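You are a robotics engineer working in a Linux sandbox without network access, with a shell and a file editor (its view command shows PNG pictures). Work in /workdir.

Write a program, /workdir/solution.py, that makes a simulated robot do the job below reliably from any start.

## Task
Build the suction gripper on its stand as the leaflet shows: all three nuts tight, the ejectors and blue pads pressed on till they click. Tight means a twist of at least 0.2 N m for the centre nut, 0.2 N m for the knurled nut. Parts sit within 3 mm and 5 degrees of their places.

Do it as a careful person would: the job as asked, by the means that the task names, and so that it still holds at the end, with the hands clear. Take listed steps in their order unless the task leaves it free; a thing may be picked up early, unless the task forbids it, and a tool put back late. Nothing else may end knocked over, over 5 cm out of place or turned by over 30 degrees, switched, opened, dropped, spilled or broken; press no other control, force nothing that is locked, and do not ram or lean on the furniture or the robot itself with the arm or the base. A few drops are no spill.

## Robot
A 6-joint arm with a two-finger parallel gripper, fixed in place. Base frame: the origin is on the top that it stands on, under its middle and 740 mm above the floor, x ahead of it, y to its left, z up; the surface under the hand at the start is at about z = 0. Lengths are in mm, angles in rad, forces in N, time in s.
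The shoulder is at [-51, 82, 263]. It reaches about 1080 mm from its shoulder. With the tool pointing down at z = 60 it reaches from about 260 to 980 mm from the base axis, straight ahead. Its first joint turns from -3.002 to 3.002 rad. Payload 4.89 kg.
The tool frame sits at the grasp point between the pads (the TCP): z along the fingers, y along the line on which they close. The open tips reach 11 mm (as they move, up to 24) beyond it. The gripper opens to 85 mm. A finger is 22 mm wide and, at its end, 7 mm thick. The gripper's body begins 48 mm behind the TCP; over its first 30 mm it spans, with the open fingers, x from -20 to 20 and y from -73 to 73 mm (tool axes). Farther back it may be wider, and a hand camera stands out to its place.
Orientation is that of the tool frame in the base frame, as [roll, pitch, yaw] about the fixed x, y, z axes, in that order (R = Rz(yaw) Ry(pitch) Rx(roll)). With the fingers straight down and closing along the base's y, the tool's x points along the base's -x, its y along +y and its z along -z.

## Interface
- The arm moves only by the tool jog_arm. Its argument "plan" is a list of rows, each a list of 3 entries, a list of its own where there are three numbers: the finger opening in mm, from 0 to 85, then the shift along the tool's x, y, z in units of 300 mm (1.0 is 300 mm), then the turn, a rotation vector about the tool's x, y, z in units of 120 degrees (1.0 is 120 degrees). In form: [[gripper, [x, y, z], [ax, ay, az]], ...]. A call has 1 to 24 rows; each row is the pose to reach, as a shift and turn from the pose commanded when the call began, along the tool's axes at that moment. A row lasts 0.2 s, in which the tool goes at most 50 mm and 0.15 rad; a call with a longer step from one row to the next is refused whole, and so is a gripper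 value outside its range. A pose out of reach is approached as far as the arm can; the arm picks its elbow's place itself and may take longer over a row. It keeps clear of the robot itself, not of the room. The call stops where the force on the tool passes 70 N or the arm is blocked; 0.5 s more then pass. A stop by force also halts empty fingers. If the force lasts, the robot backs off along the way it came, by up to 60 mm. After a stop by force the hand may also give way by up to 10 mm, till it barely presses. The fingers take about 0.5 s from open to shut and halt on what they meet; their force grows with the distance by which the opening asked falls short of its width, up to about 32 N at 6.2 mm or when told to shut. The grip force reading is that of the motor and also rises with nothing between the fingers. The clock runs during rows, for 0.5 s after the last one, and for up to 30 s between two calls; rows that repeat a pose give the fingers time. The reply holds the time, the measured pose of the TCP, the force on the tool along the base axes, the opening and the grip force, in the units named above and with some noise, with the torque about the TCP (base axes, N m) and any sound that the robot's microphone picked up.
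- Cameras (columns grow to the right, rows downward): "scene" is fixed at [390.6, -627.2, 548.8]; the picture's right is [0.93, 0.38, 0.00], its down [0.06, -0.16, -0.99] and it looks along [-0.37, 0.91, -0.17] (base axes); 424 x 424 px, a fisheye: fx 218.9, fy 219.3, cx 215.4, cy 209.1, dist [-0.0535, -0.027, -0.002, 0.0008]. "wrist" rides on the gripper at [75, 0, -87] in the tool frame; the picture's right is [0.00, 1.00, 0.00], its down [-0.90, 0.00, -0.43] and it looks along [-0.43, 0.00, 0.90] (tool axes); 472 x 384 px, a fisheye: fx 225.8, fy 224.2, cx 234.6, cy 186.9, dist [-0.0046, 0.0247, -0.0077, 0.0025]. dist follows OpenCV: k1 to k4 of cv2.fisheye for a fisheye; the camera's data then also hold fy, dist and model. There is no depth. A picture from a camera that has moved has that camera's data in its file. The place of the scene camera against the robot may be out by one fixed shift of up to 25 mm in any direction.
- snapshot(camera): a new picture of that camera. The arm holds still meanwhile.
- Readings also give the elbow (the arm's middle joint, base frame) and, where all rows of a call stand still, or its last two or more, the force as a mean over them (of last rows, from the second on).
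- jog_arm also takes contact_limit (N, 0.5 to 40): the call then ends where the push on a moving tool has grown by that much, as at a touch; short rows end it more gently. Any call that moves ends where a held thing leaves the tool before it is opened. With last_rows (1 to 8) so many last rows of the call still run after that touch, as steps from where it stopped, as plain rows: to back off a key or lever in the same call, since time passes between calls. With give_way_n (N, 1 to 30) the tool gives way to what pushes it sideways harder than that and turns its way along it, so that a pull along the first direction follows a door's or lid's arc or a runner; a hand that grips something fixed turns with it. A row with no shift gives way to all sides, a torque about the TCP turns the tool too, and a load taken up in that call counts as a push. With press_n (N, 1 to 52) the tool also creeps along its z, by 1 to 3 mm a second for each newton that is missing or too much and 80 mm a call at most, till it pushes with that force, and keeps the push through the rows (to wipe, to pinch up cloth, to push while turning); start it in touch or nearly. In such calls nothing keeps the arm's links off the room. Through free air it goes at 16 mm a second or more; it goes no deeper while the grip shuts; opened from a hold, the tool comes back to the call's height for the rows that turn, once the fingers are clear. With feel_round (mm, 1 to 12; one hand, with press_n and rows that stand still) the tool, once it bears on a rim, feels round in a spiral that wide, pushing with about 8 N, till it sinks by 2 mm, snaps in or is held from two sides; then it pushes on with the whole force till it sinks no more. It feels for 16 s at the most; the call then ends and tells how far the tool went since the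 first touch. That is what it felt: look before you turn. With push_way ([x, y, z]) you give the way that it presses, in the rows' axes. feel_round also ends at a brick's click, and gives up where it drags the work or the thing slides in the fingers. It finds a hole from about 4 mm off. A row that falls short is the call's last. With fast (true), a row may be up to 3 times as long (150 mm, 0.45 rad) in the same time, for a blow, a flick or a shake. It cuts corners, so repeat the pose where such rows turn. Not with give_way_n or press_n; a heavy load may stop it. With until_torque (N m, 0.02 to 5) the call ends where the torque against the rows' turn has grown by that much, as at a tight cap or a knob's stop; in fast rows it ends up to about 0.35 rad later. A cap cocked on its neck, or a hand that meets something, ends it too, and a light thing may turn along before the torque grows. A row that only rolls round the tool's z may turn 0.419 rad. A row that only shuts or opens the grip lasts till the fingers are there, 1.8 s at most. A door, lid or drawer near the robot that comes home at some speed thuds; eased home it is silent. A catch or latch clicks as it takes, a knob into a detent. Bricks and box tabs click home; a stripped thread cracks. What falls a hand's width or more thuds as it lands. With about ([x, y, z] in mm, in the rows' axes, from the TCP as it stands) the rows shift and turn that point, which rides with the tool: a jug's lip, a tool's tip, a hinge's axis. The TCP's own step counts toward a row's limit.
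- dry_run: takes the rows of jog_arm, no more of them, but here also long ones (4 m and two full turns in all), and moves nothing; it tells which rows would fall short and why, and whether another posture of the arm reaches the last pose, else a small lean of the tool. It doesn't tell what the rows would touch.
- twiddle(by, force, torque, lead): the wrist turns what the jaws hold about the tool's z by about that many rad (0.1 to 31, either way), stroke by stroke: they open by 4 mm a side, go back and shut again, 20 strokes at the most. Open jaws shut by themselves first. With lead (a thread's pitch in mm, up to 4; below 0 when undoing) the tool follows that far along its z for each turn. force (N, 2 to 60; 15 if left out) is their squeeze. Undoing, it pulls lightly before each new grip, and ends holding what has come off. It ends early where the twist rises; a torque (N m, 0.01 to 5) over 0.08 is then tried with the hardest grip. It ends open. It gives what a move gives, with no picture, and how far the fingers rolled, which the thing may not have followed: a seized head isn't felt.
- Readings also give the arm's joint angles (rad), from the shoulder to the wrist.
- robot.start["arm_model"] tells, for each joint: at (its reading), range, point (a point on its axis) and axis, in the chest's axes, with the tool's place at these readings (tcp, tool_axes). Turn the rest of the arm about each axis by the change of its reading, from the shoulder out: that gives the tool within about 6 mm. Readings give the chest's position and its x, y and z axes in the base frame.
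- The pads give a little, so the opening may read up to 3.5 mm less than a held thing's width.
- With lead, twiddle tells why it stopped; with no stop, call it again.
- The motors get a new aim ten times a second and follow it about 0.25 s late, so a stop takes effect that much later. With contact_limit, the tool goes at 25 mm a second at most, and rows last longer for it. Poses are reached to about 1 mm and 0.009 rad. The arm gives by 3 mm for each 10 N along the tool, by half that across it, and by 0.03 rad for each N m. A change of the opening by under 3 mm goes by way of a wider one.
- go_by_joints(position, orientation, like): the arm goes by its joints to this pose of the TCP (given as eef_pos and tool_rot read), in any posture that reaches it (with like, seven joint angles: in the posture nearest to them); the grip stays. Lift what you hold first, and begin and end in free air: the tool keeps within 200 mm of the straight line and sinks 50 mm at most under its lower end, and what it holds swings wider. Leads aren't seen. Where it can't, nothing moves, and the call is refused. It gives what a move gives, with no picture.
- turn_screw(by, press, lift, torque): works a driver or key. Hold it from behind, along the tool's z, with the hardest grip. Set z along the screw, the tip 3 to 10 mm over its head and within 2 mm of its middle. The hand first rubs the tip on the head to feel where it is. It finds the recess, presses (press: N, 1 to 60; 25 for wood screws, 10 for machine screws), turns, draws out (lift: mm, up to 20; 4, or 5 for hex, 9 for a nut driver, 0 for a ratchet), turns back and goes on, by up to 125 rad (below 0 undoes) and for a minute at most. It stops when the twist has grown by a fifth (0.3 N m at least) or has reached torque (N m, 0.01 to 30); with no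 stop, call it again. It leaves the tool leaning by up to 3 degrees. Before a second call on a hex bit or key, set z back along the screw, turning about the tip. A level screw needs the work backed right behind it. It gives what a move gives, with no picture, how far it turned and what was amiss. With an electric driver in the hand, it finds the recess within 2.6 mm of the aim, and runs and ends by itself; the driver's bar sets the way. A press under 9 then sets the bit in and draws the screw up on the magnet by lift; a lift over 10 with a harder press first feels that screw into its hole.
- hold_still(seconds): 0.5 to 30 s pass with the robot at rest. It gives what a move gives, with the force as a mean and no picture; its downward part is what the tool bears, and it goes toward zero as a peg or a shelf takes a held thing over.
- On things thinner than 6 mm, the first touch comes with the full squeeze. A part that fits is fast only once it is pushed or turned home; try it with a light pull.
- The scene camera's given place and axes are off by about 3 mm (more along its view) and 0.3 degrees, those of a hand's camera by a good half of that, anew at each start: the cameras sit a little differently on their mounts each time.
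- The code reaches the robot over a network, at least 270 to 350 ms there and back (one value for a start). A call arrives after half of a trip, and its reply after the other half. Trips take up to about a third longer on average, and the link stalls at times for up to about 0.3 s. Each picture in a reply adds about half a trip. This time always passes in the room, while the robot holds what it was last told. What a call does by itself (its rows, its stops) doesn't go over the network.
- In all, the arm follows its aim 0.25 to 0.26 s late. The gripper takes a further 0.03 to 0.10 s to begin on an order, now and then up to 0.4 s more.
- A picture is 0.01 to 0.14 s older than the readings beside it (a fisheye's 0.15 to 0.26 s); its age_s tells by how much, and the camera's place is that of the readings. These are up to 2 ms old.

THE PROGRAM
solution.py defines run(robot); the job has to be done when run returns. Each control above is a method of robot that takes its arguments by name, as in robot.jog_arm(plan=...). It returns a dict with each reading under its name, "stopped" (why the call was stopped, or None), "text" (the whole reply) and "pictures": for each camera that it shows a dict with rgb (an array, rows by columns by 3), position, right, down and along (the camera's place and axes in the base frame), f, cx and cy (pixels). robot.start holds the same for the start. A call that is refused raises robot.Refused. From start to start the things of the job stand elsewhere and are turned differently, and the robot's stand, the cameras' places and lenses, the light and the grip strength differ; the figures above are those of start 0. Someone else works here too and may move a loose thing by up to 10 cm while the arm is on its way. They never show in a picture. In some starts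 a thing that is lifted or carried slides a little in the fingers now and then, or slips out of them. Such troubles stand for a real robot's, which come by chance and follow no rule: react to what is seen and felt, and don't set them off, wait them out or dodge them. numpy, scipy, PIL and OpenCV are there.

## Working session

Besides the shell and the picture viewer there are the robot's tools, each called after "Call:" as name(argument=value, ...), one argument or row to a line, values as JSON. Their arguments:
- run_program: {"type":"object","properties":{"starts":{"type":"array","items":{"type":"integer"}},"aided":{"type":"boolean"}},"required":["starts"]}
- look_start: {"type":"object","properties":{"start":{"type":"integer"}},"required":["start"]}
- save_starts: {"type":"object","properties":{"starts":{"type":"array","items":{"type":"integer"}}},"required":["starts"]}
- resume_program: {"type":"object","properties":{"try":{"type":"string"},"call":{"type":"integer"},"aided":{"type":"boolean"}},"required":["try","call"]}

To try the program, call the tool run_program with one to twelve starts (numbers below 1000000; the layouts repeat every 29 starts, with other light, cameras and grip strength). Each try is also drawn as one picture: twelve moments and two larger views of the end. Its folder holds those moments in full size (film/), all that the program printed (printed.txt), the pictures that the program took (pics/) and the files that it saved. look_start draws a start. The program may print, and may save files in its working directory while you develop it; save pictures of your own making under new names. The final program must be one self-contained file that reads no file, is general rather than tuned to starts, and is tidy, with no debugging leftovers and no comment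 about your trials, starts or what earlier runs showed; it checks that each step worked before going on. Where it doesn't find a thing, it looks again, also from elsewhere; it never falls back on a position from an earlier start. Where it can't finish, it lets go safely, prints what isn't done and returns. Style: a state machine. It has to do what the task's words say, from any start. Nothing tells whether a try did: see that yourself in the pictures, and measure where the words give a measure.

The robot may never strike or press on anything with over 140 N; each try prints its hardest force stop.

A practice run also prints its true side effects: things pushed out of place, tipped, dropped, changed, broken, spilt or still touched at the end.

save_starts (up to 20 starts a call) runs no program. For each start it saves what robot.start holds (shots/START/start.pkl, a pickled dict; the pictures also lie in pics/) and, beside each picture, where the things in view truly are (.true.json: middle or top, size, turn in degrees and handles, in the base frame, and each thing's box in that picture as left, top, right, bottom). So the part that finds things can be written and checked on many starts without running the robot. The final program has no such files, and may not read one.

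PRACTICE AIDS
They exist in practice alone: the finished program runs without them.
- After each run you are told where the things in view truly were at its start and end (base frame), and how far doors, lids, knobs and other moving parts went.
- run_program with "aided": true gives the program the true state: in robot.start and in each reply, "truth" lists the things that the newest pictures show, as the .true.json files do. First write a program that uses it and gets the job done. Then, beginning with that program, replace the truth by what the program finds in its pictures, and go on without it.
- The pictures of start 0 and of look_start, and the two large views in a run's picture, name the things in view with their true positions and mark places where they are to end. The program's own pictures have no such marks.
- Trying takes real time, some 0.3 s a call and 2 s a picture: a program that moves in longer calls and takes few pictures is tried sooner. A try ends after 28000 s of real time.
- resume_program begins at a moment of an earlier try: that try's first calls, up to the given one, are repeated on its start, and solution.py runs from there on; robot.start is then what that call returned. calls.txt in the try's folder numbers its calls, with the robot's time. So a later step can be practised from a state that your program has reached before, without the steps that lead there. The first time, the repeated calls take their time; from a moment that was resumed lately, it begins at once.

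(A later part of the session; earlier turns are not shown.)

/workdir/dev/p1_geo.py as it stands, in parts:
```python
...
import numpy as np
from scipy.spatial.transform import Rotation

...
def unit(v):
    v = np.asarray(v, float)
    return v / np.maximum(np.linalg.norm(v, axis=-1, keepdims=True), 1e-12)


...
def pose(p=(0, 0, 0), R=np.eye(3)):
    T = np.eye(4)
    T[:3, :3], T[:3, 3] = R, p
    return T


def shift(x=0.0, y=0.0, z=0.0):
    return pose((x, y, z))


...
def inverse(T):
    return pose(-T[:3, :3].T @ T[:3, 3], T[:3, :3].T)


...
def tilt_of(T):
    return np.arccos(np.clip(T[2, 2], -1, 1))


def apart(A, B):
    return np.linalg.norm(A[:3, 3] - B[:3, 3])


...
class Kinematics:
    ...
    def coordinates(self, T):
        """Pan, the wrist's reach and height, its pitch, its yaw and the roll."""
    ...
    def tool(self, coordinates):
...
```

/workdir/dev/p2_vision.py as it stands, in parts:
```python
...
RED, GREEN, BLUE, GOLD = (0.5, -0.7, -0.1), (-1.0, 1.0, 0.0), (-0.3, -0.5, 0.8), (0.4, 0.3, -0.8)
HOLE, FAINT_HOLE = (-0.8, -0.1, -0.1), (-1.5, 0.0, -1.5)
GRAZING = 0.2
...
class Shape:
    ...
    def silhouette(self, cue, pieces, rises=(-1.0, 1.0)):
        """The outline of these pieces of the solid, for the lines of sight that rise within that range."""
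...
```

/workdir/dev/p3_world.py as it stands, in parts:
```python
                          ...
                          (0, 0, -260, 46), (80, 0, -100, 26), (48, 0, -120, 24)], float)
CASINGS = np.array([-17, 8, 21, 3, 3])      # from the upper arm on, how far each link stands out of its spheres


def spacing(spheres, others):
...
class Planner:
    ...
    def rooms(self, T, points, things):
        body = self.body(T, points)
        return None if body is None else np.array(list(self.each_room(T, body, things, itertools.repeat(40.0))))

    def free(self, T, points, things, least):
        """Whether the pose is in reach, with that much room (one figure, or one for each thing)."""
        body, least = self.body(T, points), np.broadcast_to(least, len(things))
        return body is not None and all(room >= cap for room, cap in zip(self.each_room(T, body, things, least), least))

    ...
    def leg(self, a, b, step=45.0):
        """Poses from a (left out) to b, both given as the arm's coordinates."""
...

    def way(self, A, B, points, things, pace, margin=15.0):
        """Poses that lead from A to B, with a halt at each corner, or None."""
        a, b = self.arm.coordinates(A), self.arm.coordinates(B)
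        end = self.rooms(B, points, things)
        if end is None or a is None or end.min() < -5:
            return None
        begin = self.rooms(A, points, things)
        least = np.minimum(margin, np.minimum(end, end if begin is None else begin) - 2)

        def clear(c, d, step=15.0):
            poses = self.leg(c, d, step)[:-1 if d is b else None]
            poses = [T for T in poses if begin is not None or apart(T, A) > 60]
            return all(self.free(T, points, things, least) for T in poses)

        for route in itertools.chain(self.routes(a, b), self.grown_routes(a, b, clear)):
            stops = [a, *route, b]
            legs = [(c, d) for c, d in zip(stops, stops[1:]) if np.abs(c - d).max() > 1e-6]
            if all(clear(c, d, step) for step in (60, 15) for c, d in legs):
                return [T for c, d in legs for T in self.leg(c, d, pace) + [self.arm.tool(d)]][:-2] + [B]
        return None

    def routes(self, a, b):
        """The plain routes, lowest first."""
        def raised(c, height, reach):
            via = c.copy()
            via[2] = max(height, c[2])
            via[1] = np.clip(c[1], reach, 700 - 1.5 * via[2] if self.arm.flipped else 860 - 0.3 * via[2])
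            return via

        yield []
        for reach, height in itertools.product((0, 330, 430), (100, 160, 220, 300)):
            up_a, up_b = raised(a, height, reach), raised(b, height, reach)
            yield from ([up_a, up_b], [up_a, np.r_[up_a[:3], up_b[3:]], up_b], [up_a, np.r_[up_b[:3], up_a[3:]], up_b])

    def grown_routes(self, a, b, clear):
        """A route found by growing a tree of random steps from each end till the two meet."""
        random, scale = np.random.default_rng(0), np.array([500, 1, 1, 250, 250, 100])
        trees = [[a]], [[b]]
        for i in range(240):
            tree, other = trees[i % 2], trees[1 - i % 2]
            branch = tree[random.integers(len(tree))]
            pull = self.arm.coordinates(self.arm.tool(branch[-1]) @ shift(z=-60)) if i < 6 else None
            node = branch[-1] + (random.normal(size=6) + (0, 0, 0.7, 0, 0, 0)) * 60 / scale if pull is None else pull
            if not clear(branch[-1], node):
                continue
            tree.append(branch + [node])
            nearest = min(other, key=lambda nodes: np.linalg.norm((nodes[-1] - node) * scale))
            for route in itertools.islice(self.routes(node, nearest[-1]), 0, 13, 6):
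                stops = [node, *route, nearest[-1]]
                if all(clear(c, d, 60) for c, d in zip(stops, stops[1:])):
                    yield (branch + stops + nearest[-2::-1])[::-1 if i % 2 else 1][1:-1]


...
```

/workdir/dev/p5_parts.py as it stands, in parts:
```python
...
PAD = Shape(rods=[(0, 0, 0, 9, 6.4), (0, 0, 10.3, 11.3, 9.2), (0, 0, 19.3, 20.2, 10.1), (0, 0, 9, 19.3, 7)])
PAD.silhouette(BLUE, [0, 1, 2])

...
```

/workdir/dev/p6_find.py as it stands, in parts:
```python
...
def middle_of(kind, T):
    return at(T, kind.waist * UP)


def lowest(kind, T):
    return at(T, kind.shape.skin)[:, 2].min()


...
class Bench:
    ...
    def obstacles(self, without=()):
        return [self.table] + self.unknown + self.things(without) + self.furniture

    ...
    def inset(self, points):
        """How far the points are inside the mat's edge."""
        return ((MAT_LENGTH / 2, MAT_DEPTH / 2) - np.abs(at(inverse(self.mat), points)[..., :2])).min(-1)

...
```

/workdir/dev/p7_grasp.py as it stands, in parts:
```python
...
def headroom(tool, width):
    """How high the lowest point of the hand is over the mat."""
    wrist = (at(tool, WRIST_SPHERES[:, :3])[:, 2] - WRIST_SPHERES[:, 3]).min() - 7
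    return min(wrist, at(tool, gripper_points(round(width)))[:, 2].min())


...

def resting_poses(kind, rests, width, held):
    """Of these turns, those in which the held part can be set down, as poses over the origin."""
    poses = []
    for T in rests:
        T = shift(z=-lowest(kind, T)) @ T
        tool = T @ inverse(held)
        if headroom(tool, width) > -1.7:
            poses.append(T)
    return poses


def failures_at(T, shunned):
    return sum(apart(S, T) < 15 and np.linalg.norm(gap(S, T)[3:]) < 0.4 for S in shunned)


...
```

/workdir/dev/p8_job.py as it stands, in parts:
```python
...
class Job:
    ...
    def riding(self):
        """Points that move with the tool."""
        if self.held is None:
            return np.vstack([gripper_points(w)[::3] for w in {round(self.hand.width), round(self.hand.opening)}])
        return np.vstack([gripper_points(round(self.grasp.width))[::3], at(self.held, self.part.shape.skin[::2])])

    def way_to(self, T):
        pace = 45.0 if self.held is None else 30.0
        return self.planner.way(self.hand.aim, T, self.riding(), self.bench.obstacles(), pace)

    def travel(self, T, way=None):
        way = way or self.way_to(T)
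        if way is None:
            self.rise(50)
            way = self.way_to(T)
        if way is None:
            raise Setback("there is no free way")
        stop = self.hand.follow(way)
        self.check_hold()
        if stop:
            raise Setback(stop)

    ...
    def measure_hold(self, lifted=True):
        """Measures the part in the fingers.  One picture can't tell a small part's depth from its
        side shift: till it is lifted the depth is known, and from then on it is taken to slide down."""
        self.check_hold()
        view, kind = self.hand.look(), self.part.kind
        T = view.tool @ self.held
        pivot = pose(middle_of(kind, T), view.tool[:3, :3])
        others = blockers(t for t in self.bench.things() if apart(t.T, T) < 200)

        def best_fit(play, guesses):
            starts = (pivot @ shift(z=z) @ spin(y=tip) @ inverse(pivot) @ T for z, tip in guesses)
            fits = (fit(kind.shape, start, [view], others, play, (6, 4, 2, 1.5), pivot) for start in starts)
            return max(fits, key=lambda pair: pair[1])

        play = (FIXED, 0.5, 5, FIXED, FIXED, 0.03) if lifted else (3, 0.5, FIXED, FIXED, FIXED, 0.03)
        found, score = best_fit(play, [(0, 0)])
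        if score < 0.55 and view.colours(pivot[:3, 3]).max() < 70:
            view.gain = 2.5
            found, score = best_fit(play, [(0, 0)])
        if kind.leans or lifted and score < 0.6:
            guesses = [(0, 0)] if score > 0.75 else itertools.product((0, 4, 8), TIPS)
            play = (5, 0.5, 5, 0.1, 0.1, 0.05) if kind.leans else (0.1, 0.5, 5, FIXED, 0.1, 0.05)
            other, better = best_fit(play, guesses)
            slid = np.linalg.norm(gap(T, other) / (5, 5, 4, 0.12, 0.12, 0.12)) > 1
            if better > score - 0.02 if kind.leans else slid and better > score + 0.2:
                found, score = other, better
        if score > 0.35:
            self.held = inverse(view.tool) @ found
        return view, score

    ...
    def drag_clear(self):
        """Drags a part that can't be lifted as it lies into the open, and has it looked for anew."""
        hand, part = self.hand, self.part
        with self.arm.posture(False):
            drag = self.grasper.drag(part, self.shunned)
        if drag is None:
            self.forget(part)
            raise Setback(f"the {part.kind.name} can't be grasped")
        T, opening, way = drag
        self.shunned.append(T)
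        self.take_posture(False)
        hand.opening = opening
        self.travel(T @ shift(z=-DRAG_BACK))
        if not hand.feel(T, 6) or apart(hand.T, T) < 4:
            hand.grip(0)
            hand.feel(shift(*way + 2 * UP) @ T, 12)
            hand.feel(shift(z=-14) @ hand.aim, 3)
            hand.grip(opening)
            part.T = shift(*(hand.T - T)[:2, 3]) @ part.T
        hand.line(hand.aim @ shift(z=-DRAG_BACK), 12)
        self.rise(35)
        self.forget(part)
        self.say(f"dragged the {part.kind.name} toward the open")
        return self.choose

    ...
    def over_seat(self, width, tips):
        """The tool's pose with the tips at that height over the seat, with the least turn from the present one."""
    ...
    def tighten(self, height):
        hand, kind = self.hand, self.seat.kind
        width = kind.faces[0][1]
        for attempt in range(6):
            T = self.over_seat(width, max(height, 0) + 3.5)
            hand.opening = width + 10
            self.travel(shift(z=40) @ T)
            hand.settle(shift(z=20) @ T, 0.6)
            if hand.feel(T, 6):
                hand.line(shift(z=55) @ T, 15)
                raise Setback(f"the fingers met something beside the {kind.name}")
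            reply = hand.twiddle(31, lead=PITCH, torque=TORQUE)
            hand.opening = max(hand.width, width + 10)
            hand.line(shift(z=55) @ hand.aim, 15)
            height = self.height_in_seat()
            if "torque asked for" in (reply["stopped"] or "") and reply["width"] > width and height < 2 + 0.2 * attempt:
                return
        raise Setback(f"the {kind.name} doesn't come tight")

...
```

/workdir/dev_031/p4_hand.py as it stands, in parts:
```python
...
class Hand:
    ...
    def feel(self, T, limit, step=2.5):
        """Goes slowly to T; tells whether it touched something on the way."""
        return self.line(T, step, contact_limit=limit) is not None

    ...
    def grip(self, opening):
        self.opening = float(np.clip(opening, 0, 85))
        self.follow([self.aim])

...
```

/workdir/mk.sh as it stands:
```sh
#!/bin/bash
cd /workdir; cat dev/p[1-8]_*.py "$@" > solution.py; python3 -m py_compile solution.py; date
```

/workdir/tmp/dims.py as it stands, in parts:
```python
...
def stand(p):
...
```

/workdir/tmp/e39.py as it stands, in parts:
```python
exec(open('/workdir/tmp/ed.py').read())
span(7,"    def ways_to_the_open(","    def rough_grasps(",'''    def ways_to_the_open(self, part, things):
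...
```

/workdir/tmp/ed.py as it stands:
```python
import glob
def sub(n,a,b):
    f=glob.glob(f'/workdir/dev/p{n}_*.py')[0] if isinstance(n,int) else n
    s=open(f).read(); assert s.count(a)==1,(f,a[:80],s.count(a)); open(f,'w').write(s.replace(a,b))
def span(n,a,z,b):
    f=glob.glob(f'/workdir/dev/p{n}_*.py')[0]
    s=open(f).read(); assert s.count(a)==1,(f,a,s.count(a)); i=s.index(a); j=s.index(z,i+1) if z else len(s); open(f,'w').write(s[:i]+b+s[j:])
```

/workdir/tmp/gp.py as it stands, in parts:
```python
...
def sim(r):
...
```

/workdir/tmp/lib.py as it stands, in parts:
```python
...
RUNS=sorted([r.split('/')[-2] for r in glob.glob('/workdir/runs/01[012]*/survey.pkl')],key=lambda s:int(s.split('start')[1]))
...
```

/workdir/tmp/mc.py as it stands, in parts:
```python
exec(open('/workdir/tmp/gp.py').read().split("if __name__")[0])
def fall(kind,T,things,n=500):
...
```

```bash
cd /workdir && cat tmp/gp.py; sed -n '/^class Kinematics/,$p' dev/p1_geo.py; sed -n 80,120p tmp/lib.py
```

```text
exec(open('/workdir/tmp/lib.py').read())
import time,types
W=pickle.load(open('/workdir/tmp/worlds.pkl','rb'))
KIND={k.name:k for k in FINDING_ORDER+[STANDS]}
def make(w):
    J=Job.__new__(Job); J.arm=Kinematics(w['start']); b=J.bench=Bench(w['M']); b.unknown=[]
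    b.furniture.append(Thing(LEAFLET,w['L']))
    for n,T in w['things']:
        k=KIND[n]; (b.loose if k.faces else b.fixtures).append(Thing(k.shape,T,k))
    J.planner=Planner(J.arm,pose(at(b.mat,(0,-150,250)),FLIP[:3,:3]))
    home=level(at(b.mat,(0,-170,330)),yaw_of(b.mat)-PI/2)@FLIP
    J.hand=types.SimpleNamespace(mount=NOM,aim=home,width=85,opening=85,reply={'joint angles':[0]*7,'time_s':0})
    J.grasper=Grasper(J.planner,b,J.hand); J.seats=leaflet_order(b.fixtures[0]); J.hints=[];J.missed=[];J.shunned=[];J.bad_spots=[];J.lane=[];J.held=None;J.setbacks=0
    return J
def sim(r):
    J=make(W[r]); b=J.bench; H=J.hand; out=[]; t0=time.process_time(); n=0
    def go(T,tag):
        way=J.way_to(T)
        if way is None: out.append('NOWAY '+tag)
        H.aim=T; return len(way or [])
    rows=0
    while n<45:
        n+=1; t=time.process_time()
        try: st=J.choose()
        except Setback as e:
            out.append('SETBACK '+str(e)); J.hints=[]; s=J.seat; s.done=True; s.part=Thing(s.kind.shape,s.T,s.kind); b.built.append(s.part); continue
        if st==J.finish: break
        if st==J.search:
            out.append('missing '+J.seat.kind.name); s=J.seat; s.done=True; s.part=Thing(s.kind.shape,s.T,s.kind); b.built.append(s.part); continue
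        g,p=J.grasp,J.part; T=p.T@g.tool; H.opening=H.width=g.opening
        if g.flipped!=J.arm.flipped:
            H.follow=lambda way:setattr(H,'aim',way[-1]); H.swing=lambda T,j:(setattr(H,'aim',T),H.reply.update({'joint angles':[0,0,0,0,0,-1 if g.flipped else 1,0]}))
            try: J.take_posture(g.flipped); out.append('FLIP' if g.flipped else 'unflip')
            except Setback as e: out.append(str(e).upper()); J.arm.flipped=g.flipped
        rows+=go(T@shift(z=-g.back),'pick '+p.kind.name); b.loose.remove(p); J.held=inverse(g.tool); H.aim=T@g.way_out[-1]
        tag=f"{p.kind.name[:5]}{g.cost:.1f}"
        if J.aside or not g.square:
            spot=J.free_spot(p,g,J.held)
            if spot is None: out.append('NOSPOT '+tag); spot=p.T
            rows+=go(shift(z=40)@spot@g.tool,'aside'); p.T=p.kind.settled(spot); b.loose.append(p); H.aim=spot@g.tool@shift(z=-55)
            out.append(('EARLY ' if J.aside else 'regrasp ')+tag)
        else:
            goal=J.grasper.seating(J.seat,g.width,J.held); s=J.seat
            rows+=go(shift(z=s.kind.entry+24)@goal@g.tool,'seat '+p.kind.name); s.done=True; s.part=p; p.T=s.goal; b.built.append(p); H.aim=shift(z=55)@goal@g.tool
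            if g.cost>1: out.append(tag)
        J.held=None
        if time.process_time()-t>25: out.append('slow%.0f'%(time.process_time()-t))
    print(r,'cpu %.0f'%(time.process_time()-t0),'rows',rows,out,flush=True)
if __name__=='__main__':
    import multiprocessing as mp
    rs=[r for r in RUNS if r in W and (len(sys.argv)<2 or r.split('start')[1] in sys.argv[1:])]
    with mp.Pool(2) as p: p.map(sim,rs,1)
class Kinematics:
    """The six-joint arm, with its lengths taken from the robot's own model.
    With its wrist flipped it reaches nearer to its base, but less far."""

    def __init__(self, start):
        model = start["arm_model"]
        real = [0, 1, 3, 4, 5, 6]
        points = np.array(model["point"])[real] + start["chest position"]
        tcp = np.array(model["tcp"]) + start["chest position"]
        side = np.array(model["axis"][1])
        self.limits = np.array(model["range"])[real]
        self.hub = points[0]
        self.offsets = (points - self.hub) @ side
        links = np.diff(points, axis=0)
        links = np.linalg.norm(links - np.outer(links @ side, side), axis=1)
        self.upper, self.fore = links[1:3]
        self.wrist = abs((points[5] - points[4]) @ model["axis"][5])
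        self.hand = np.linalg.norm(np.cross(tcp - points[4], model["axis"][5]))
        self.flipped = False

    @contextlib.contextmanager
    def posture(self, flipped):
        """Reckons with that posture of the wrist for a while."""
        real, self.flipped = self.flipped, flipped
        try:
            yield
        finally:
            self.flipped = real

    def radius(self, points):
        return np.linalg.norm((points - self.hub)[..., :2], axis=-1)

    def coordinates(self, T):
        """Pan, the wrist's reach and height, its pitch, its yaw and the roll."""
        z = T[:3, 2]
        centre = T[:3, 3] - self.hand * z - self.hub
        distance = np.hypot(*centre[:2])
        if distance < self.offsets[4] + 5:
            return None
        pan = np.arctan2(centre[1], centre[0]) - np.arcsin(self.offsets[4] / distance)
        out, side = heading(pan), heading(pan + PI / 2)
        pitch = np.arctan2(-z @ out, -z[2])
        back = np.sin(pitch) * UP - np.cos(pitch) * out
        roll = np.arctan2(T[:3, 0] @ np.cross(z, back), T[:3, 0] @ back)
        yaw = np.arccos(np.clip(z @ side, -1, 1))
        angles = (pitch + PI, -yaw, wrap(roll + PI)) if self.flipped else (pitch, yaw, roll)
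        return np.array([pan, centre @ out, centre[2], *angles])

    def tool(self, coordinates):
        pan, reach, height, pitch, yaw, roll = coordinates
        out, side = heading(pan), heading(pan + PI / 2)
        back = np.sin(pitch) * UP - np.cos(pitch) * out
        z = np.cos(yaw) * side - np.sin(yaw) * (np.sin(pitch) * out + np.cos(pitch) * UP)
        x = np.cos(roll) * back + np.sin(roll) * np.cross(z, back)
        centre = self.hub + reach * out + self.offsets[4] * side + height * UP
        return pose(centre + self.hand * z, np.column_stack([x, np.cross(z, x), z]))

    def joints(self, T):
        """The joint angles for this tool pose, or None if it is out of reach."""
        coordinates = self.coordinates(T)
        if coordinates is None:
            return None
        pan, reach, height, pitch, yaw, roll = coordinates
        reach -= self.wrist * np.cos(pitch)
        height += self.wrist * np.sin(pitch)
        bend = (reach ** 2 + height ** 2 - self.upper ** 2 - self.fore ** 2) \
            / (2 * self.upper * self.fore)
        if abs(bend) > 1:
            return None
        elbow = np.arccos(bend)
        lift = np.arctan2(reach, height) - np.arctan2(
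            self.fore * np.sin(elbow), self.upper + self.fore * bend)
        q = np.array([pan, lift, elbow, lift + elbow - pitch, yaw, roll])
        spare = np.array([0.05, 0.05, 0.04, 0.05, 0.05, 0.04])
        inside = (q > self.limits[:, 0] + spare) & (q < self.limits[:, 1] - spare)
        return q if inside.all() and 0.22 < elbow < 2.72 and 0.3 < abs(yaw) < PI - 0.3 else None

    def spheres(self, q):
        """Centres and radii of seven spheres for each link: the pedestal, the shoulder,
        the upper arm, the elbow, the forearm and the two of the wrist."""
        out, side = heading(q[0]), heading(q[0] + PI / 2)

        def along(angle):
            return np.sin(angle) * out + np.cos(angle) * UP

        elbow = self.hub + self.upper * along(q[1])
        wrist = elbow + self.fore * along(q[1] + q[2])
        forward = along(q[1] + q[2] - q[3] + PI / 2)
        upper, fore, hand = (self.offsets[i] * side for i in (1, 2, 4))
        links = [(self.hub - 160 * UP, self.hub + 20 * UP, 64), (self.hub, self.hub + upper, 64),
                 (self.hub + upper + (elbow - self.hub) * 0.2, elbow + upper, 64),
                 (elbow + upper * 1.1, elbow + fore, 64), (elbow + fore, wrist + fore, 52),
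                 (wrist - 20 * side, wrist + hand, 48),
                 (wrist + hand - 25 * forward, wrist + hand + self.wrist * forward, 48)]
        steps = np.linspace(0, 1, 7)[:, None]
        return np.array([np.c_[a + steps * (b - a), np.full(7, radius)] for a, b, radius in links])
        for seed in itertools.islice(chart.patches(STANDS.paint,STANDS.height,STANDS.half,0),6): tries+=[b.identify(STANDS,seed,[v]) for v in best_views(seed[:3,3],views,2)]
        T=max(tries,key=lambda p:p[1])[0]; mount,T,share=calibrate(STAND,T,close+best_views(at(T,40*UP),views,4),NOM)
        for v in V: v.remount(mount)
        b.fixtures.append(Thing(STAND,T,STANDS)); b.detect(S)
        pickle.dump(dict(mat=mat,leaflet=L,mount=mount,things=[(t.kind.name,t.T) for t in b.things()+b.doubts],n=len(b.things())),open(c,'wb'))
    d=pickle.load(open(c,'rb'))
    for v in V: v.remount(d['mount']); v.things=d['things'][:d['n']]
    d['V']=V; s=f"/workdir/shots/{run.split('start')[1]}/start.pkl"
    if os.path.exists(s): d['start']=pickle.load(open(s,'rb'))
    return d
def during(d,a,b): return [v for v in d['V'] if a<=v.t<=b]
def sheet(views,n=4,S=0.7): grid([label(cv2.resize(v.rgb[:,:,::-1].copy(),None,fx=S,fy=S,interpolation=cv2.INTER_AREA if S<1 else cv2.INTER_CUBIC),'%.0f'%v.t) for v in views],n)
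def built_to(J,n):
    b=J.bench
    for s in J.seats[:n]:
        s.done=True; s.part=Thing(s.kind.shape,s.T,s.kind); b.built.append(s.part)
    J.seat=J.seats[n]
```

```bash
cd /workdir && cp -r dev dev_033 && head -30 dev/p1_geo.py && cat > tmp/e.py <<'E'
exec(open('/workdir/tmp/ed.py').read())
sub(2,"HOLE, FAINT_HOLE = (-0.8, -0.1, -0.1), (-1.5, 0.0, -1.5)","DEEP_BLUE, HOLE, FAINT_HOLE = (-0.35, -0.6, 0.75), (-0.8, -0.1, -0.1), (-1.5, 0.0, -1.5)")
sub(5,"PAD.silhouette(BLUE,","PAD.silhouette(DEEP_BLUE,")
sub(8,"if kind.leans or lifted and score < 0.6:","if kind.leans or lifted and self.grasp.square and score < 0.6:")
span(3,"    def way(self, A, B","    def routes(self",'''    def way(self, A, B, points, things, hazard=None):
        """Poses that lead from A to B, with a halt at each corner, or None.
        With a load the way is slower, and hazard tells for a pose how bad a drop from there would be."""
        a, b = self.arm.coordinates(A), self.arm.coordinates(B)
        end = self.rooms(B, points, things)
        if end is None or a is None or end.min() < -5:
            return None
        begin = self.rooms(A, points, things)
        least = np.minimum(15, np.minimum(end, end if begin is None else begin) - 2)

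        def clear(c, d, steps=(60, 15)):
            poses = (T for step in steps for T in self.leg(c, d, step))
            return all(self.free(T, points, things, least) for T in poses if begin is not None or apart(T, A) > 60)

        safest = self.safest_routes(a, b, clear, hazard) if hazard else ()
        for route in itertools.chain(safest, self.routes(a, b), self.grown_routes(a, b, clear)):
            stops, pace = [a, *route, b], 30 if hazard else 45
            legs = [(c, d) for c, d in zip(stops, stops[1:]) if np.abs(c - d).max() > 1e-6]
            if all(clear(c, d, [step]) for step in (60, 15) for c, d in legs):
                return [T for c, d in legs for T in self.leg(c, d, pace) + [self.arm.tool(d)]][:-2] + [B]
        return None

    def safest_routes(self, a, b, clear, hazard):
        """The route through a grid of poses between the ends on which the hazard adds up to least."""
        (A, B), nodes = map(self.arm.tool, (a, b)), [a, b]
        for T, share, pull, height in itertools.product((A, B), (0, 0.35, 0.7, 1), (0, 110), (80, 130, 180, 230)):
            place = (A + share * (B - A))[:3, 3]
            node = self.arm.coordinates(pose((*(place - pull * unit(place * (1, 1, 0)))[:2], height), T[:3, :3]))
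            if node is not None and clear(node, node, [60]):
                nodes.append(node)
        nodes, hazards = np.array(nodes), np.array([hazard(self.arm.tool(node)) for node in nodes])
        costs = (np.linalg.norm((nodes[:, None] - nodes) * STRIDES, axis=2) + 50) * (hazards[:, None] + hazards)
        passable = functools.cache(lambda i, j: clear(nodes[i], nodes[j]))
        for _ in range(80):
            onward, path = dijkstra(costs, indices=1, return_predecessors=True)[1], [0]
            while onward[path[-1]] >= 0:
                path.append(onward[path[-1]])
            blocked = next((leg for leg in zip(path, path[1:]) if not passable(*leg)), None)
            if blocked is None:
                yield nodes[path[1:-1]]
                return
            costs[blocked] = costs[blocked[::-1]] = np.inf

''')
sub(3,"        random, scale = np.random.default_rng(0), np.array([500, 1, 1, 250, 250, 100])\n        trees = [[a]], [[b]]\n","        random, trees = np.random.default_rng(0), ([[a]], [[b]])\n")
sub(3,"* 60 / scale if","* 60 / STRIDES if")
sub(3,"(nodes[-1] - node) * scale)","(nodes[-1] - node) * STRIDES)")
sub(3,"clear(c, d, 60) for c, d in zip(stops","clear(c, d, [60]) for c, d in zip(stops")
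sub(3,"CASINGS = np.array([-17, 8, 21, 3, 3])      # from the upper arm on, how far each link stands out of its spheres\n",
"CASINGS = np.array([-17, 8, 21, 3, 3])              # from the upper arm on, how far each link stands out of its spheres\nSTRIDES = np.array([500, 1, 1, 250, 250, 100])      # mm that a unit of each of the arm's coordinates counts for\n")
span(8,"    def way_to(self, T):","    def travel(",'''    def way_to(self, T):
        hazard = None if self.held is None else self.drop_hazard
        return self.planner.way(self.hand.aim, T, self.riding(), self.bench.obstacles(), hazard)

    def drop_hazard(self, T):
        """A part that falls from high up bounces far, and near the edge it may go over."""
        middle = middle_of(self.part.kind, T @ self.held)
        return np.exp(-self.bench.inset(middle) / (10 + 0.45 * abs(middle[2]))) + abs(middle[2]) / 4000

''')
sub(1,"from scipy.spatial.transform import Rotation","from scipy.sparse.csgraph import dijkstra\nfrom scipy.spatial.transform import Rotation")
E
python3 tmp/e.py && python3 --version && cat > tmp/gp2.py <<'E'
src=open('/workdir/tmp/gp.py').read().split("if __name__")[0]
src=src.replace("        way=J.way_to(T)\n","""        t1=time.process_time(); way=J.way_to(T); t1=time.process_time()-t1
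        if J.held is not None and way:
            sr=J.planner.safest_routes; J.planner.safest_routes=lambda *a:(); old=J.way_to(T); J.planner.safest_routes=sr
            h=[[J.drop_hazard(P) for P in w] for w in (old or way,way)]
            STAT.append((J.part.kind.name+' '+tag[:4],np.mean(h[0]),np.mean(h[1]),np.sum(h[0]),np.sum(h[1]),len(h[0]),len(h[1]),t1))
""")
STAT=[]
exec(src)
def f(r): STAT.clear(); sim(r); return list(STAT)
if __name__=='__main__':
    import multiprocessing as mp
    rs=[r for r in RUNS if r in W and (len(sys.argv)<2 or r.split('start')[1] in sys.argv[1:])]
    with mp.Pool(2) as p: S=sum(p.map(f,rs,1),[])
    for k in sorted({s[0] for s in S}):
        a=np.array([s[1:] for s in S if s[0]==k]); np.set_printoptions(precision=3); print(k,len(a),a.mean(0),'max t',a[:,-1].max())
E
OMP_NUM_THREADS=1 timeout 550 python3 tmp/gp2.py 2>&1 | cut -c1-170 | tail -50
```

```text
"""Builds the suction gripper on its stand, in the order of the leaflet.

The hand camera finds the bench, the stand and the parts by fitting edge
models to its pictures.  Each part is fetched, measured in the fingers, put on
with force feedback and checked before the next one is begun.
Units: mm, rad, N, N m.  Poses are 4 x 4 matrices in the base frame.
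"""
import contextlib
import dataclasses
import functools
import itertools

import cv2
import numpy as np
from scipy.spatial.transform import Rotation

PI = np.pi
UP = np.array([0.0, 0.0, 1.0])


# ------------------------------------------------------------------ geometry

def unit(v):
    v = np.asarray(v, float)
    return v / np.maximum(np.linalg.norm(v, axis=-1, keepdims=True), 1e-12)


def wrap(angle, period=2 * PI):
    return (angle + period / 2) % period - period / 2

Python 3.13.15
011_start1 cpu 11 rows 461 ['missing flange adapter', 'missing cross beam', 'missing centre nut', 'missing pad plate', 'missing pad plate', 'regrasp eject3.3', 'regrasp p
010_start0 cpu 19 rows 683 ['EARLY pad p1.1', 'EARLY pad3.3', 'EARLY pad0.0', 'EARLY pad0.0', 'EARLY eject4.9', 'FLIP', 'regrasp centr0.0', 'unflip', 'FLIP', 'regrasp pad
011_start4 cpu 15 rows 597 ['EARLY pad3.6', 'EARLY pad3.3', 'EARLY pad3.5', 'EARLY eject3.3', 'EARLY centr0.0', 'cross1.2', 'eject1.2']
011_start2 cpu 26 rows 621 ['EARLY pad3.3', 'EARLY pad0.0', 'EARLY pad3.3', 'EARLY eject0.1', 'regrasp cross5.1', 'FLIP', 'regrasp centr0.9', 'unflip', 'FLIP', 'regrasp p
011_start5 cpu 15 rows 607 ['EARLY pad3.3', 'EARLY pad0.0', 'EARLY pad5.1', 'EARLY eject3.3', 'EARLY eject0.0', 'centr1.0']
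011_start7 cpu 20 rows 649 ['EARLY pad p5.3', 'EARLY pad3.3', 'EARLY pad0.0', 'EARLY pad1.6', 'EARLY pad0.0', 'EARLY eject0.1', 'EARLY knurl0.0', 'FLIP', 'unflip']
010_start6 cpu 33 rows 711 ['EARLY pad0.0', 'EARLY pad0.0', 'EARLY pad0.0', 'EARLY eject3.6', 'FLIP', 'regrasp centr0.0', 'unflip', 'FLIP', 'EARLY pad p7.1', 'unflip', 'r
011_start9 cpu 14 rows 611 ['EARLY pad p1.1', 'EARLY pad0.0', 'EARLY pad0.0', 'EARLY pad0.7', 'EARLY knurl0.0']
011_start8 cpu 16 rows 676 ['EARLY pad p0.6', 'EARLY pad0.0', 'EARLY eject0.1', 'EARLY centr0.0', 'cross5.9', 'regrasp knurl3.3', 'regrasp knurl3.3', 'eject1.4', 'eject1.
011_start10 cpu 14 rows 573 ['EARLY pad p0.1', 'EARLY pad0.0', 'EARLY eject0.0', 'regrasp knurl5.2']
010_start11 cpu 16 rows 591 ['EARLY pad4.4', 'EARLY pad0.0', 'EARLY pad4.5', 'EARLY eject3.3', 'EARLY knurl0.0', 'EARLY knurl0.0']
011_start12 cpu 15 rows 589 ['EARLY pad p0.0', 'EARLY pad0.0', 'EARLY pad3.6', 'EARLY pad0.0', 'EARLY pad0.0', 'EARLY eject3.3', 'EARLY knurl0.0']
011_start14 cpu 13 rows 611 ['EARLY pad p0.0', 'EARLY pad p2.5', 'EARLY pad4.4', 'EARLY pad0.0', 'pad1.2', 'pad1.1']
012_start16 cpu 14 rows 614 ['EARLY pad p0.0', 'EARLY pad0.0', 'EARLY pad3.5', 'EARLY eject0.0', 'FLIP', 'regrasp knurl0.0', 'unflip', 'pad1.1']
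011_start15 cpu 18 rows 750 ['EARLY pad p0.2', 'EARLY pad3.6', 'EARLY pad0.0', 'EARLY pad0.0', 'EARLY pad0.0', 'EARLY pad0.0', 'EARLY pad4.3', 'EARLY eject0.0', 'knurl1.4
012_start17 cpu 17 rows 757 ['EARLY pad p0.2', 'EARLY pad3.3', 'EARLY pad0.0', 'EARLY pad0.0', 'EARLY eject4.7', 'EARLY eject0.1', 'EARLY knurl0.1']
012_start18 cpu 15 rows 570 ['EARLY pad4.3', 'EARLY pad3.5', 'EARLY pad0.0', 'EARLY pad0.0', 'EARLY pad0.0']
012_start20 cpu 9 rows 431 ['missing flange adapter', 'missing cross beam', 'missing pad plate', 'missing pad plate', 'missing knurled nut', 'missing knurled nut', 'pad1.
012_start19 cpu 14 rows 626 ['EARLY pad0.0', 'EARLY pad3.5', 'EARLY pad4.7', 'EARLY pad3.5', 'FLIP', 'regrasp pad p6.5', 'unflip', 'regrasp knurl3.3', 'eject1.5']
012_start21 cpu 17 rows 703 ['EARLY pad p1.9', 'EARLY pad3.6', 'EARLY pad0.0', 'EARLY pad2.6', 'EARLY pad0.0', 'FLIP', 'regrasp centr0.0', 'unflip', 'regrasp pad p3.5', '
012_start22 cpu 17 rows 581 ['missing flange adapter', 'missing cross beam', 'regrasp centr3.3', 'missing pad plate', 'missing pad plate', 'regrasp knurl6.7', 'missing kn
012_start23 cpu 17 rows 889 ['EARLY pad p2.4', 'EARLY pad3.3', 'FLIP', 'regrasp centr0.0', 'unflip', 'FLIP', 'regrasp knurl0.0', 'unflip', 'regrasp pad0.0', 'FLIP', 'unfl
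012_start24 cpu 17 rows 688 ['EARLY pad p0.0', 'EARLY pad3.5', 'EARLY pad0.0', 'EARLY pad0.0', 'EARLY eject0.0', 'regrasp centr7.4', 'FLIP', 'regrasp pad p0.9', 'unflip']
012_start25 cpu 17 rows 574 ['FLIP', 'EARLY pad p0.2', 'unflip', 'EARLY pad0.0', 'EARLY pad0.0', 'EARLY eject3.9', 'FLIP', 'EARLY knurl0.0', 'unflip', 'pad1.5']
012_start26 cpu 15 rows 588 ['EARLY pad p0.1', 'EARLY pad0.0', 'EARLY pad0.0', 'EARLY pad1.0', 'EARLY eject0.1']
012_start27 cpu 13 rows 545 ['EARLY pad p0.0', 'EARLY pad0.0', 'FLIP', 'regrasp knurl0.0', 'unflip']
010_start28 cpu 19 rows 649 ['EARLY pad4.3', 'EARLY pad0.0', 'EARLY pad0.0', 'EARLY pad0.1', 'EARLY pad9.1', 'EARLY eject0.0', 'EARLY knurl0.0', 'EARLY knurl0.0', 'regras
011_start32 cpu 20 rows 680 ['EARLY pad3.5', 'EARLY pad3.5', 'EARLY pad0.0', 'EARLY pad0.0', 'EARLY pad0.0', 'pad p2.0', 'FLIP', 'regrasp pad p0.2', 'unflip', 'regrasp pa
centre nut asid 9 [ 0.048  0.021  0.805  0.288 13.444 12.222  0.158] max t 0.269156933000005
centre nut seat 27 [ 0.087  0.051  1.314  0.752 13.778 14.333  0.198] max t 0.3464155430000062
cross beam asid 1 [ 0.114  0.114  2.287  2.287 20.    20.     0.584] max t 0.5837794140000021
cross beam seat 25 [ 0.111  0.055  1.248  0.586 12.2   11.04   0.196] max t 0.46992932999999937
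ejector asid 21 [ 0.049  0.025  1.259  0.592 20.524 19.048  0.271] max t 0.8126983829999999
ejector seat 56 [ 0.105  0.063  2.238  1.269 20.946 20.964  0.363] max t 0.6972874379999894
flange adapter seat 25 [ 0.091  0.036  1.619  0.654 16.72  18.48   0.293] max t 0.4471020519999911
knurled nut asid 19 [ 0.028  0.023  0.817  0.709 14.526 13.789  0.163] max t 0.9019454150000001
knurled nut seat 53 [ 0.149  0.066  3.357  1.267 20.604 18.17   0.294] max t 0.780050110000019
pad asid 85 [ 0.033  0.021  0.548  0.302 12.529 10.976  0.16 ] max t 0.684263154000007
pad plate asid 25 [ 0.073  0.041  1.898  1.173 20.72  20.84   0.34 ] max t 1.3373615350000136
pad plate seat 50 [ 0.159  0.049  4.874  1.226 24.98  23.88   0.333] max t 0.6740875289999906
pad seat 224 [ 0.087  0.064  1.269  0.85  14.692 13.902  0.29 ] max t 0.7725369680000114
```

```bash
cd /workdir && cat > tmp/e.py <<'E'
exec(open('/workdir/tmp/ed.py').read())
sub(8,"self.over_seat(width, max(height, 0) + 3.5)","self.over_seat(width, max(height, 1.5) + 3.9)")
sub(8,"            hand.grip(0)\n            hand.feel(shift(*way","            hand.grip(opening - 25)\n            hand.feel(shift(*way")
span(7,"def resting_poses(","def failures_at",'''def resting_poses(kind, rests, width, held):
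    """Of these turns, those in which the held part can be set down, as poses over the origin.
    Where the tips reach the mat first it falls the last bit, which has to be little if it is to stand."""
    poses = [shift(z=-lowest(kind, T)) @ T for T in rests]
    return [T for T in poses if headroom(T @ inverse(held), width) > (-1.7 if kind.leans or tilt_of(T) < 0.1 else -4.5)]


''')
E
python3 tmp/e.py; cat tmp/mc.py | head -70
```

```text
exec(open('/workdir/tmp/gp.py').read().split("if __name__")[0])
def fall(kind,T,things,n=500):
    skin=kind.shape.solid.skin(5); com=np.array([0,0,kind.waist+(1.0 if kind is BEAMS else 4.5)]); I=np.linalg.inv(np.eye(3)*((skin-com)**2).sum(1).mean()-(skin-com).T@(skin-com)/len(skin))
    things=[t for t in things if apart(t.T,T)<t.shape.solid.radius+260]
    for it in range(n):
        T=shift(z=-0.6)@T
        for k in range(5):
            P=at(T,skin); worst=(-0.05,None)
            for t in things:
                if t.room(P,cap=0.0)<worst[0]:
                    L=at(inverse(t.T),P); d=t.shape.solid.distances(L).min(0); i=d.argmin()
                    g=np.array([t.shape.solid.distances(np.array([L[i]+e*0.05,L[i]-e*0.05])).min(0)@(1,-1) for e in np.eye(3)]); worst=(d[i],P[i],t.T[:3,:3]@unit(g))
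            if worst[1] is None: break
            d,p,nn=worst; c=at(T,com); W=T[:3,:3]@I@T[:3,:3].T; r=np.cross(p-c,nn); lam=-d/(1+r@W@r)
            T=shift(*c+lam*nn)@pose(R=turn(W@r*lam))@shift(*-c)@T
    return T
def trial(seed):
    rnd=np.random.default_rng(seed); r=RUNS[rnd.integers(len(RUNS))]; J=make(W[r]); b=J.bench; H=J.hand
    n=int(rnd.choice([0,1,2,3,4,5,6,7,8,9,11,13,15,16])); kind=J.seats[n].kind
    if len(sys.argv)>3 and sys.argv[3]!='-':
        n=int(rnd.choice([i for i,s in enumerate(J.seats) if s.kind.name.startswith(sys.argv[3]) and (sys.argv[3]!='pad' or s.kind is PADS)])); kind=J.seats[n].kind
    for s in J.seats[:n]:
        s.done=True; s.part=Thing(s.kind.shape,s.T,s.kind); b.built.append(s.part)
        p=[t for t in b.loose if t.kind is s.kind]
        if p: b.loose.remove(p[0])
    st=b.fixtures[0].T
    b.loose=[t for t in b.loose if t.kind is not kind and (np.abs(at(inverse(st),t.T[:3,3])[:2])>(200,110)).any()]
    for _ in range(500):
        xy=at(st,(*rnd.uniform(-1,1,2)*(190,110),0)) if rnd.random()<0.75 else at(W[r]['L'],(rnd.uniform(-200,200),rnd.uniform(-40,-8),0))
        o=np.eye(4) if not kind.odd or rnd.random()<0.25 else kind.odd[0] if rnd.random()<0.3 else kind.odd[rnd.integers(len(kind.odd))]
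        if len(sys.argv)>4: xy=at(b.mat,(rnd.uniform(-300,300),-170,0))
        deck=rnd.random()<0.3 and not kind.leans
        z=b.floor(np.r_[xy[:2],100 if deck else 5])
        T=level((*xy[:2],z),rnd.uniform(0,7))@o; pts=at(T,kind.shape.skin)
        if all(t.room(pts)>(-0.6 if len(sys.argv)<5 or t is b.table else 35) for t in b.obstacles()): break
    if kind.leans and os.environ.get('FALL'):
        for _ in range(200):
            f=b.fixtures[rnd.choice([0,0,1,2,3])%len(b.fixtures)]; xy=at(f.T,(*rnd.uniform(-1,1,2)*(150,100),0))
            o=np.eye(4) if rnd.random()<0.5 else kind.odd[rnd.integers(len(kind.odd))]
            T=level((*xy[:2],rnd.choice([25,45,130])),rnd.uniform(0,7))@spin(*rnd.normal(size=3)*0.15)@o; pts=at(T,kind.shape.skin)
            if all(t.room(pts)>0 for t in b.obstacles()) and b.inset(pts).min()>10: break
        T=fall(kind,T,b.obstacles())
    part=Thing(kind.shape,T,kind); b.loose.append(part); out=[]; t0=time.process_time()
    tag=f"{seed} {r[9:]} seat{n} {kind.name} at {np.round(at(inverse(st),middle_of(kind,T)))} tilt {np.degrees(tilt_of(T)):.0f}"
    ok=False; J.lane=[]
    for s in J.seats: s.sweeps=1
    for k in range(9):
        try: s=J.choose()
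        except Setback as e: out.append('FAIL '+str(e)); break
        if s==J.drag_clear:
            p=J.part; w=J.grasper.drag(p,[])
            if w is None: out.append('NOPUSH %d'%len(J.grasper.ways_to_the_open(p,b.obstacles([p])))); break
            H.opening=H.width=w[1]
            if J.way_to(w[0]@shift(z=-36)) is None: out.append('NOWAY')
            v=w[2]; p.T=shift(*v)@p.T; p.T=fall(p.kind,p.T,b.obstacles([p])) if p.kind.leans else shift(z=b.floor(middle_of(p.kind,p.T))-lowest(p.kind,p.T))@p.T
            out.append('push %s lean %d'%(np.round(v@st[:3,:3])[:2],180-np.degrees(tilt_of(w[0])))); continue
        g,p=J.grasp,J.part; T=p.T@g.tool; H.opening=H.width=g.opening
        if g.flipped!=J.arm.flipped:
            H.follow=lambda way:setattr(H,'aim',way[-1]); H.swing=lambda T,j:(setattr(H,'aim',T),H.reply.update({'joint angles':[0,0,0,0,0,-1 if g.flipped else 1,0]}))
            J.take_posture(g.flipped)
        if J.way_to(T@shift(z=-g.back)) is None: out.append('NOWAY')
        b.loose.remove(p); J.held=inverse(g.tool); H.aim=T@g.way_out[-1]
        out.append(f"{p.kind.name[:5]}{g.cost:.1f}")
        if g.square: ok=True; break
        spot=J.free_spot(p,g,J.held); p.T=p.kind.settled(spot); b.loose.append(p); H.aim=spot@g.tool@shift(z=-55); J.held=None; out.append('%d>%d'%(180-np.degrees(tilt_of(T)),180-np.degrees(tilt_of(spot@g.tool))))
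    print('ok  ' if ok and 'NOWAY' not in out else 'BAD ',tag,out,'cpu %.0f'%(time.process_time()-t0),flush=True)
if __name__=='__main__':
    import multiprocessing as mp
    with mp.Pool(2) as p: p.map(trial,range(int(sys.argv[1]),int(sys.argv[2])) if sys.argv[1]!='l' else list(map(int,sys.argv[2].split(','))),1)
```

```bash
cd /workdir && OMP_NUM_THREADS=1 timeout 400 python3 tmp/mc.py 0 50 pad 2>&1 | grep -v "tilt 0 " | cut -c1-170 | tail -40; OMP_NUM_THREADS=1 timeout 150 python3 tmp/mc.py 0 24 knurled 2>&1 | grep  "tilt 180" | cut -c1-170
```

```text
ok   0 25 seat13 pad at [-185.   66.    9.] tilt 73 ['pad8.0', '68>5', 'pad0.1'] cpu 1
ok   1 15 seat15 pad at [173. -39.  10.] tilt 88 ['pad10.2', '38>48', 'pad0.0'] cpu 1
ok   3 24 seat10 pad at [ 26. 150.  10.] tilt 73 ['pad5.6', '9>63', 'pad0.0'] cpu 2
ok   4 22 seat16 pad at [-151.  203.    9.] tilt 73 ['pad16.2', '16>16', 'pad4.5', '9>63', 'pad0.0'] cpu 2
ok   5 20 seat9 pad at [-81. -94.   8.] tilt 88 ['pad11.7', '0>0', 'pad5.9', '19>68', 'pad0.0'] cpu 1
ok   6 14 seat13 pad at [-44. 107.  10.] tilt 73 ['pad4.6', '9>63', 'pad0.0'] cpu 1
ok   2 25 seat9 pad at [-153.  176.    5.] tilt 180 ['pad12.6', '0>0', 'pad8.5', '58>31', 'pad8.2', '58>31', 'pad0.0'] cpu 8
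ok   7 28 seat14 pad at [-162.  145.    5.] tilt 180 ['pad8.7', '58>31', 'pad6.5', '29>60', 'pad0.0'] cpu 7
ok   9 12 seat16 pad at [107.  50.   9.] tilt 73 ['pad7.4', '48>24', 'pad0.0'] cpu 1
ok   11 4 seat15 pad at [-179.  -77.    4.] tilt 180 ['pad8.5', '58>31', 'pad7.0', '48>41', 'pad0.0'] cpu 2
ok   8 22 seat10 pad at [106.  80.   9.] tilt 88 ['pad12.4', '19>19', 'pad5.9', '19>68', 'pad0.0'] cpu 15
ok   13 27 seat15 pad at [-130.  135.    8.] tilt 88 ['pad11.9', '2>2', 'pad5.9', '19>68', 'pad1.1'] cpu 8
ok   14 5 seat14 pad at [138.  28.  10.] tilt 73 ['push [50. 21.] lean 28', 'push [10. 71.] lean 17', 'pad4.6', '9>63', 'pad0.0'] cpu 7
ok   18 27 seat10 pad at [-162.  105.    8.] tilt 88 ['pad5.4', '19>68', 'pad0.1'] cpu 1
ok   19 18 seat11 pad at [-169.  -45.   10.] tilt 88 ['pad6.5', '29>58', 'pad0.0'] cpu 2
ok   21 9 seat12 pad at [-154.   26.   12.] tilt 88 ['pad14.5', '58>58', 'pad5.9', '19>68', 'pad0.0'] cpu 7
ok   22 23 seat14 pad at [ 61. -11.  20.] tilt 73 ['push [-12. -71.] lean 57', 'pad6.7', '58>14', 'pad0.1'] cpu 6
ok   20 26 seat11 pad at [114. 123.   6.] tilt 180 ['pad12.5', '0>0', 'pad8.5', '58>31', 'pad6.5', '29>60', 'pad0.0'] cpu 22
ok   23 1 seat12 pad at [-147.   34.   96.] tilt 180 ['pad8.8', '19>70', 'pad6.4', '29>60', 'pad0.0'] cpu 8
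ok   24 11 seat15 pad at [ 50. 188.   5.] tilt 180 ['pad9.0', '38>51', 'pad6.4', '29>60', 'pad0.0'] cpu 3
ok   26 26 seat13 pad at [77. 69. 11.] tilt 73 ['push [-19.  30.] lean 17', 'pad4.5', '9>63', 'pad0.0'] cpu 3
ok   28 20 seat10 pad at [-86. 136.   8.] tilt 88 ['pad7.5', '48>38', 'pad0.1'] cpu 1
ok   27 0 seat10 pad at [-67.  95.   5.] tilt 180 ['pad9.1', '38>51', 'pad7.9', '19>70', 'pad0.0'] cpu 10
ok   30 2 seat15 pad at [-96.  28.   9.] tilt 73 ['push [15. 10.] lean 45', 'push [-3. 36.] lean 40', 'pad13.9', '29>29', 'pad7.5', '14>72', 'pad0.0'] cpu 13
ok   33 26 seat12 pad at [-105.  154.   10.] tilt 88 ['pad5.9', '19>68', 'pad0.0'] cpu 1
ok   34 1 seat9 pad at [59. -7. 20.] tilt 88 ['pad8.2', '68>19', 'pad0.0'] cpu 2
ok   36 11 seat12 pad at [-69. 232.  10.] tilt 73 ['pad18.3', '16>16', 'pad6.2', '9>63', 'pad0.0'] cpu 2
ok   32 26 seat15 pad at [-71.  40.  20.] tilt 88 ['push [40. 37.] lean 34', 'pad10.9', '2>2', 'pad5.9', '19>68', 'pad0.0'] cpu 13
ok   41 20 seat15 pad at [121.  77.   8.] tilt 88 ['pad13.5', '19>19', 'pad5.8', '19>68', 'pad0.0'] cpu 3
ok   42 2 seat14 pad at [ 61. 192.   9.] tilt 73 ['pad7.5', '14>72', 'pad0.0'] cpu 2
ok   40 17 seat9 pad at [-224.  172.    9.] tilt 88 ['pad12.3', '10>10', 'pad5.9', '19>68', 'pad0.0'] cpu 6
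ok   44 20 seat15 pad at [178. -74.   4.] tilt 180 ['pad8.5', '58>31', 'pad6.5', '29>60', 'pad0.0'] cpu 3
ok   45 27 seat14 pad at [ 91. 158.   8.] tilt 88 ['pad11.5', '2>2', 'pad5.8', '19>68', 'pad1.1'] cpu 6
ok   47 2 seat13 pad at [-151.  103.    4.] tilt 180 ['pad8.5', '58>31', 'pad7.9', '19>70', 'pad0.0'] cpu 4
ok   48 4 seat12 pad at [-148.  -88.    8.] tilt 88 ['pad12.8', '19>19', 'pad7.4', '58>29', 'pad0.0'] cpu 2
ok   7 28 seat6 knurled nut at [-162.  145.    4.] tilt 180 ['knurl8.1', '29>60', 'knurl7.1', '32>60', 'knurl0.0'] cpu 3
ok   2 25 seat5 knurled nut at [-153.  176.    3.] tilt 180 ['knurl12.4', '0>0', 'knurl7.6', '29>60', 'knurl7.4', '19>70', 'knurl0.0'] cpu 22
ok   11 4 seat6 knurled nut at [-179.  -77.    2.] tilt 180 ['knurl7.5', '29>60', 'knurl6.0', '32>60', 'knurl0.0'] cpu 3
ok   20 26 seat5 knurled nut at [114. 123.   5.] tilt 180 ['knurl12.4', '0>0', 'knurl7.5', '29>60', 'knurl7.4', '19>70', 'knurl0.0'] cpu 9
ok   23 1 seat5 knurled nut at [-147.   34.   94.] tilt 180 ['knurl7.5', '29>60', 'knurl7.4', '19>70', 'knurl0.0'] cpu 7
```

```bash
cd /workdir && sed -i 's/^FAULTS=.*/FAULTS=dict(slip=0.12,most=3,flip=0.05,drag=0.15)/' dev/fault.py && awk 'length>120' dev/p[1-8]_*.py; ./mk.sh dev/fault.py
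```

```text
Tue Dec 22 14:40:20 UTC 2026
```

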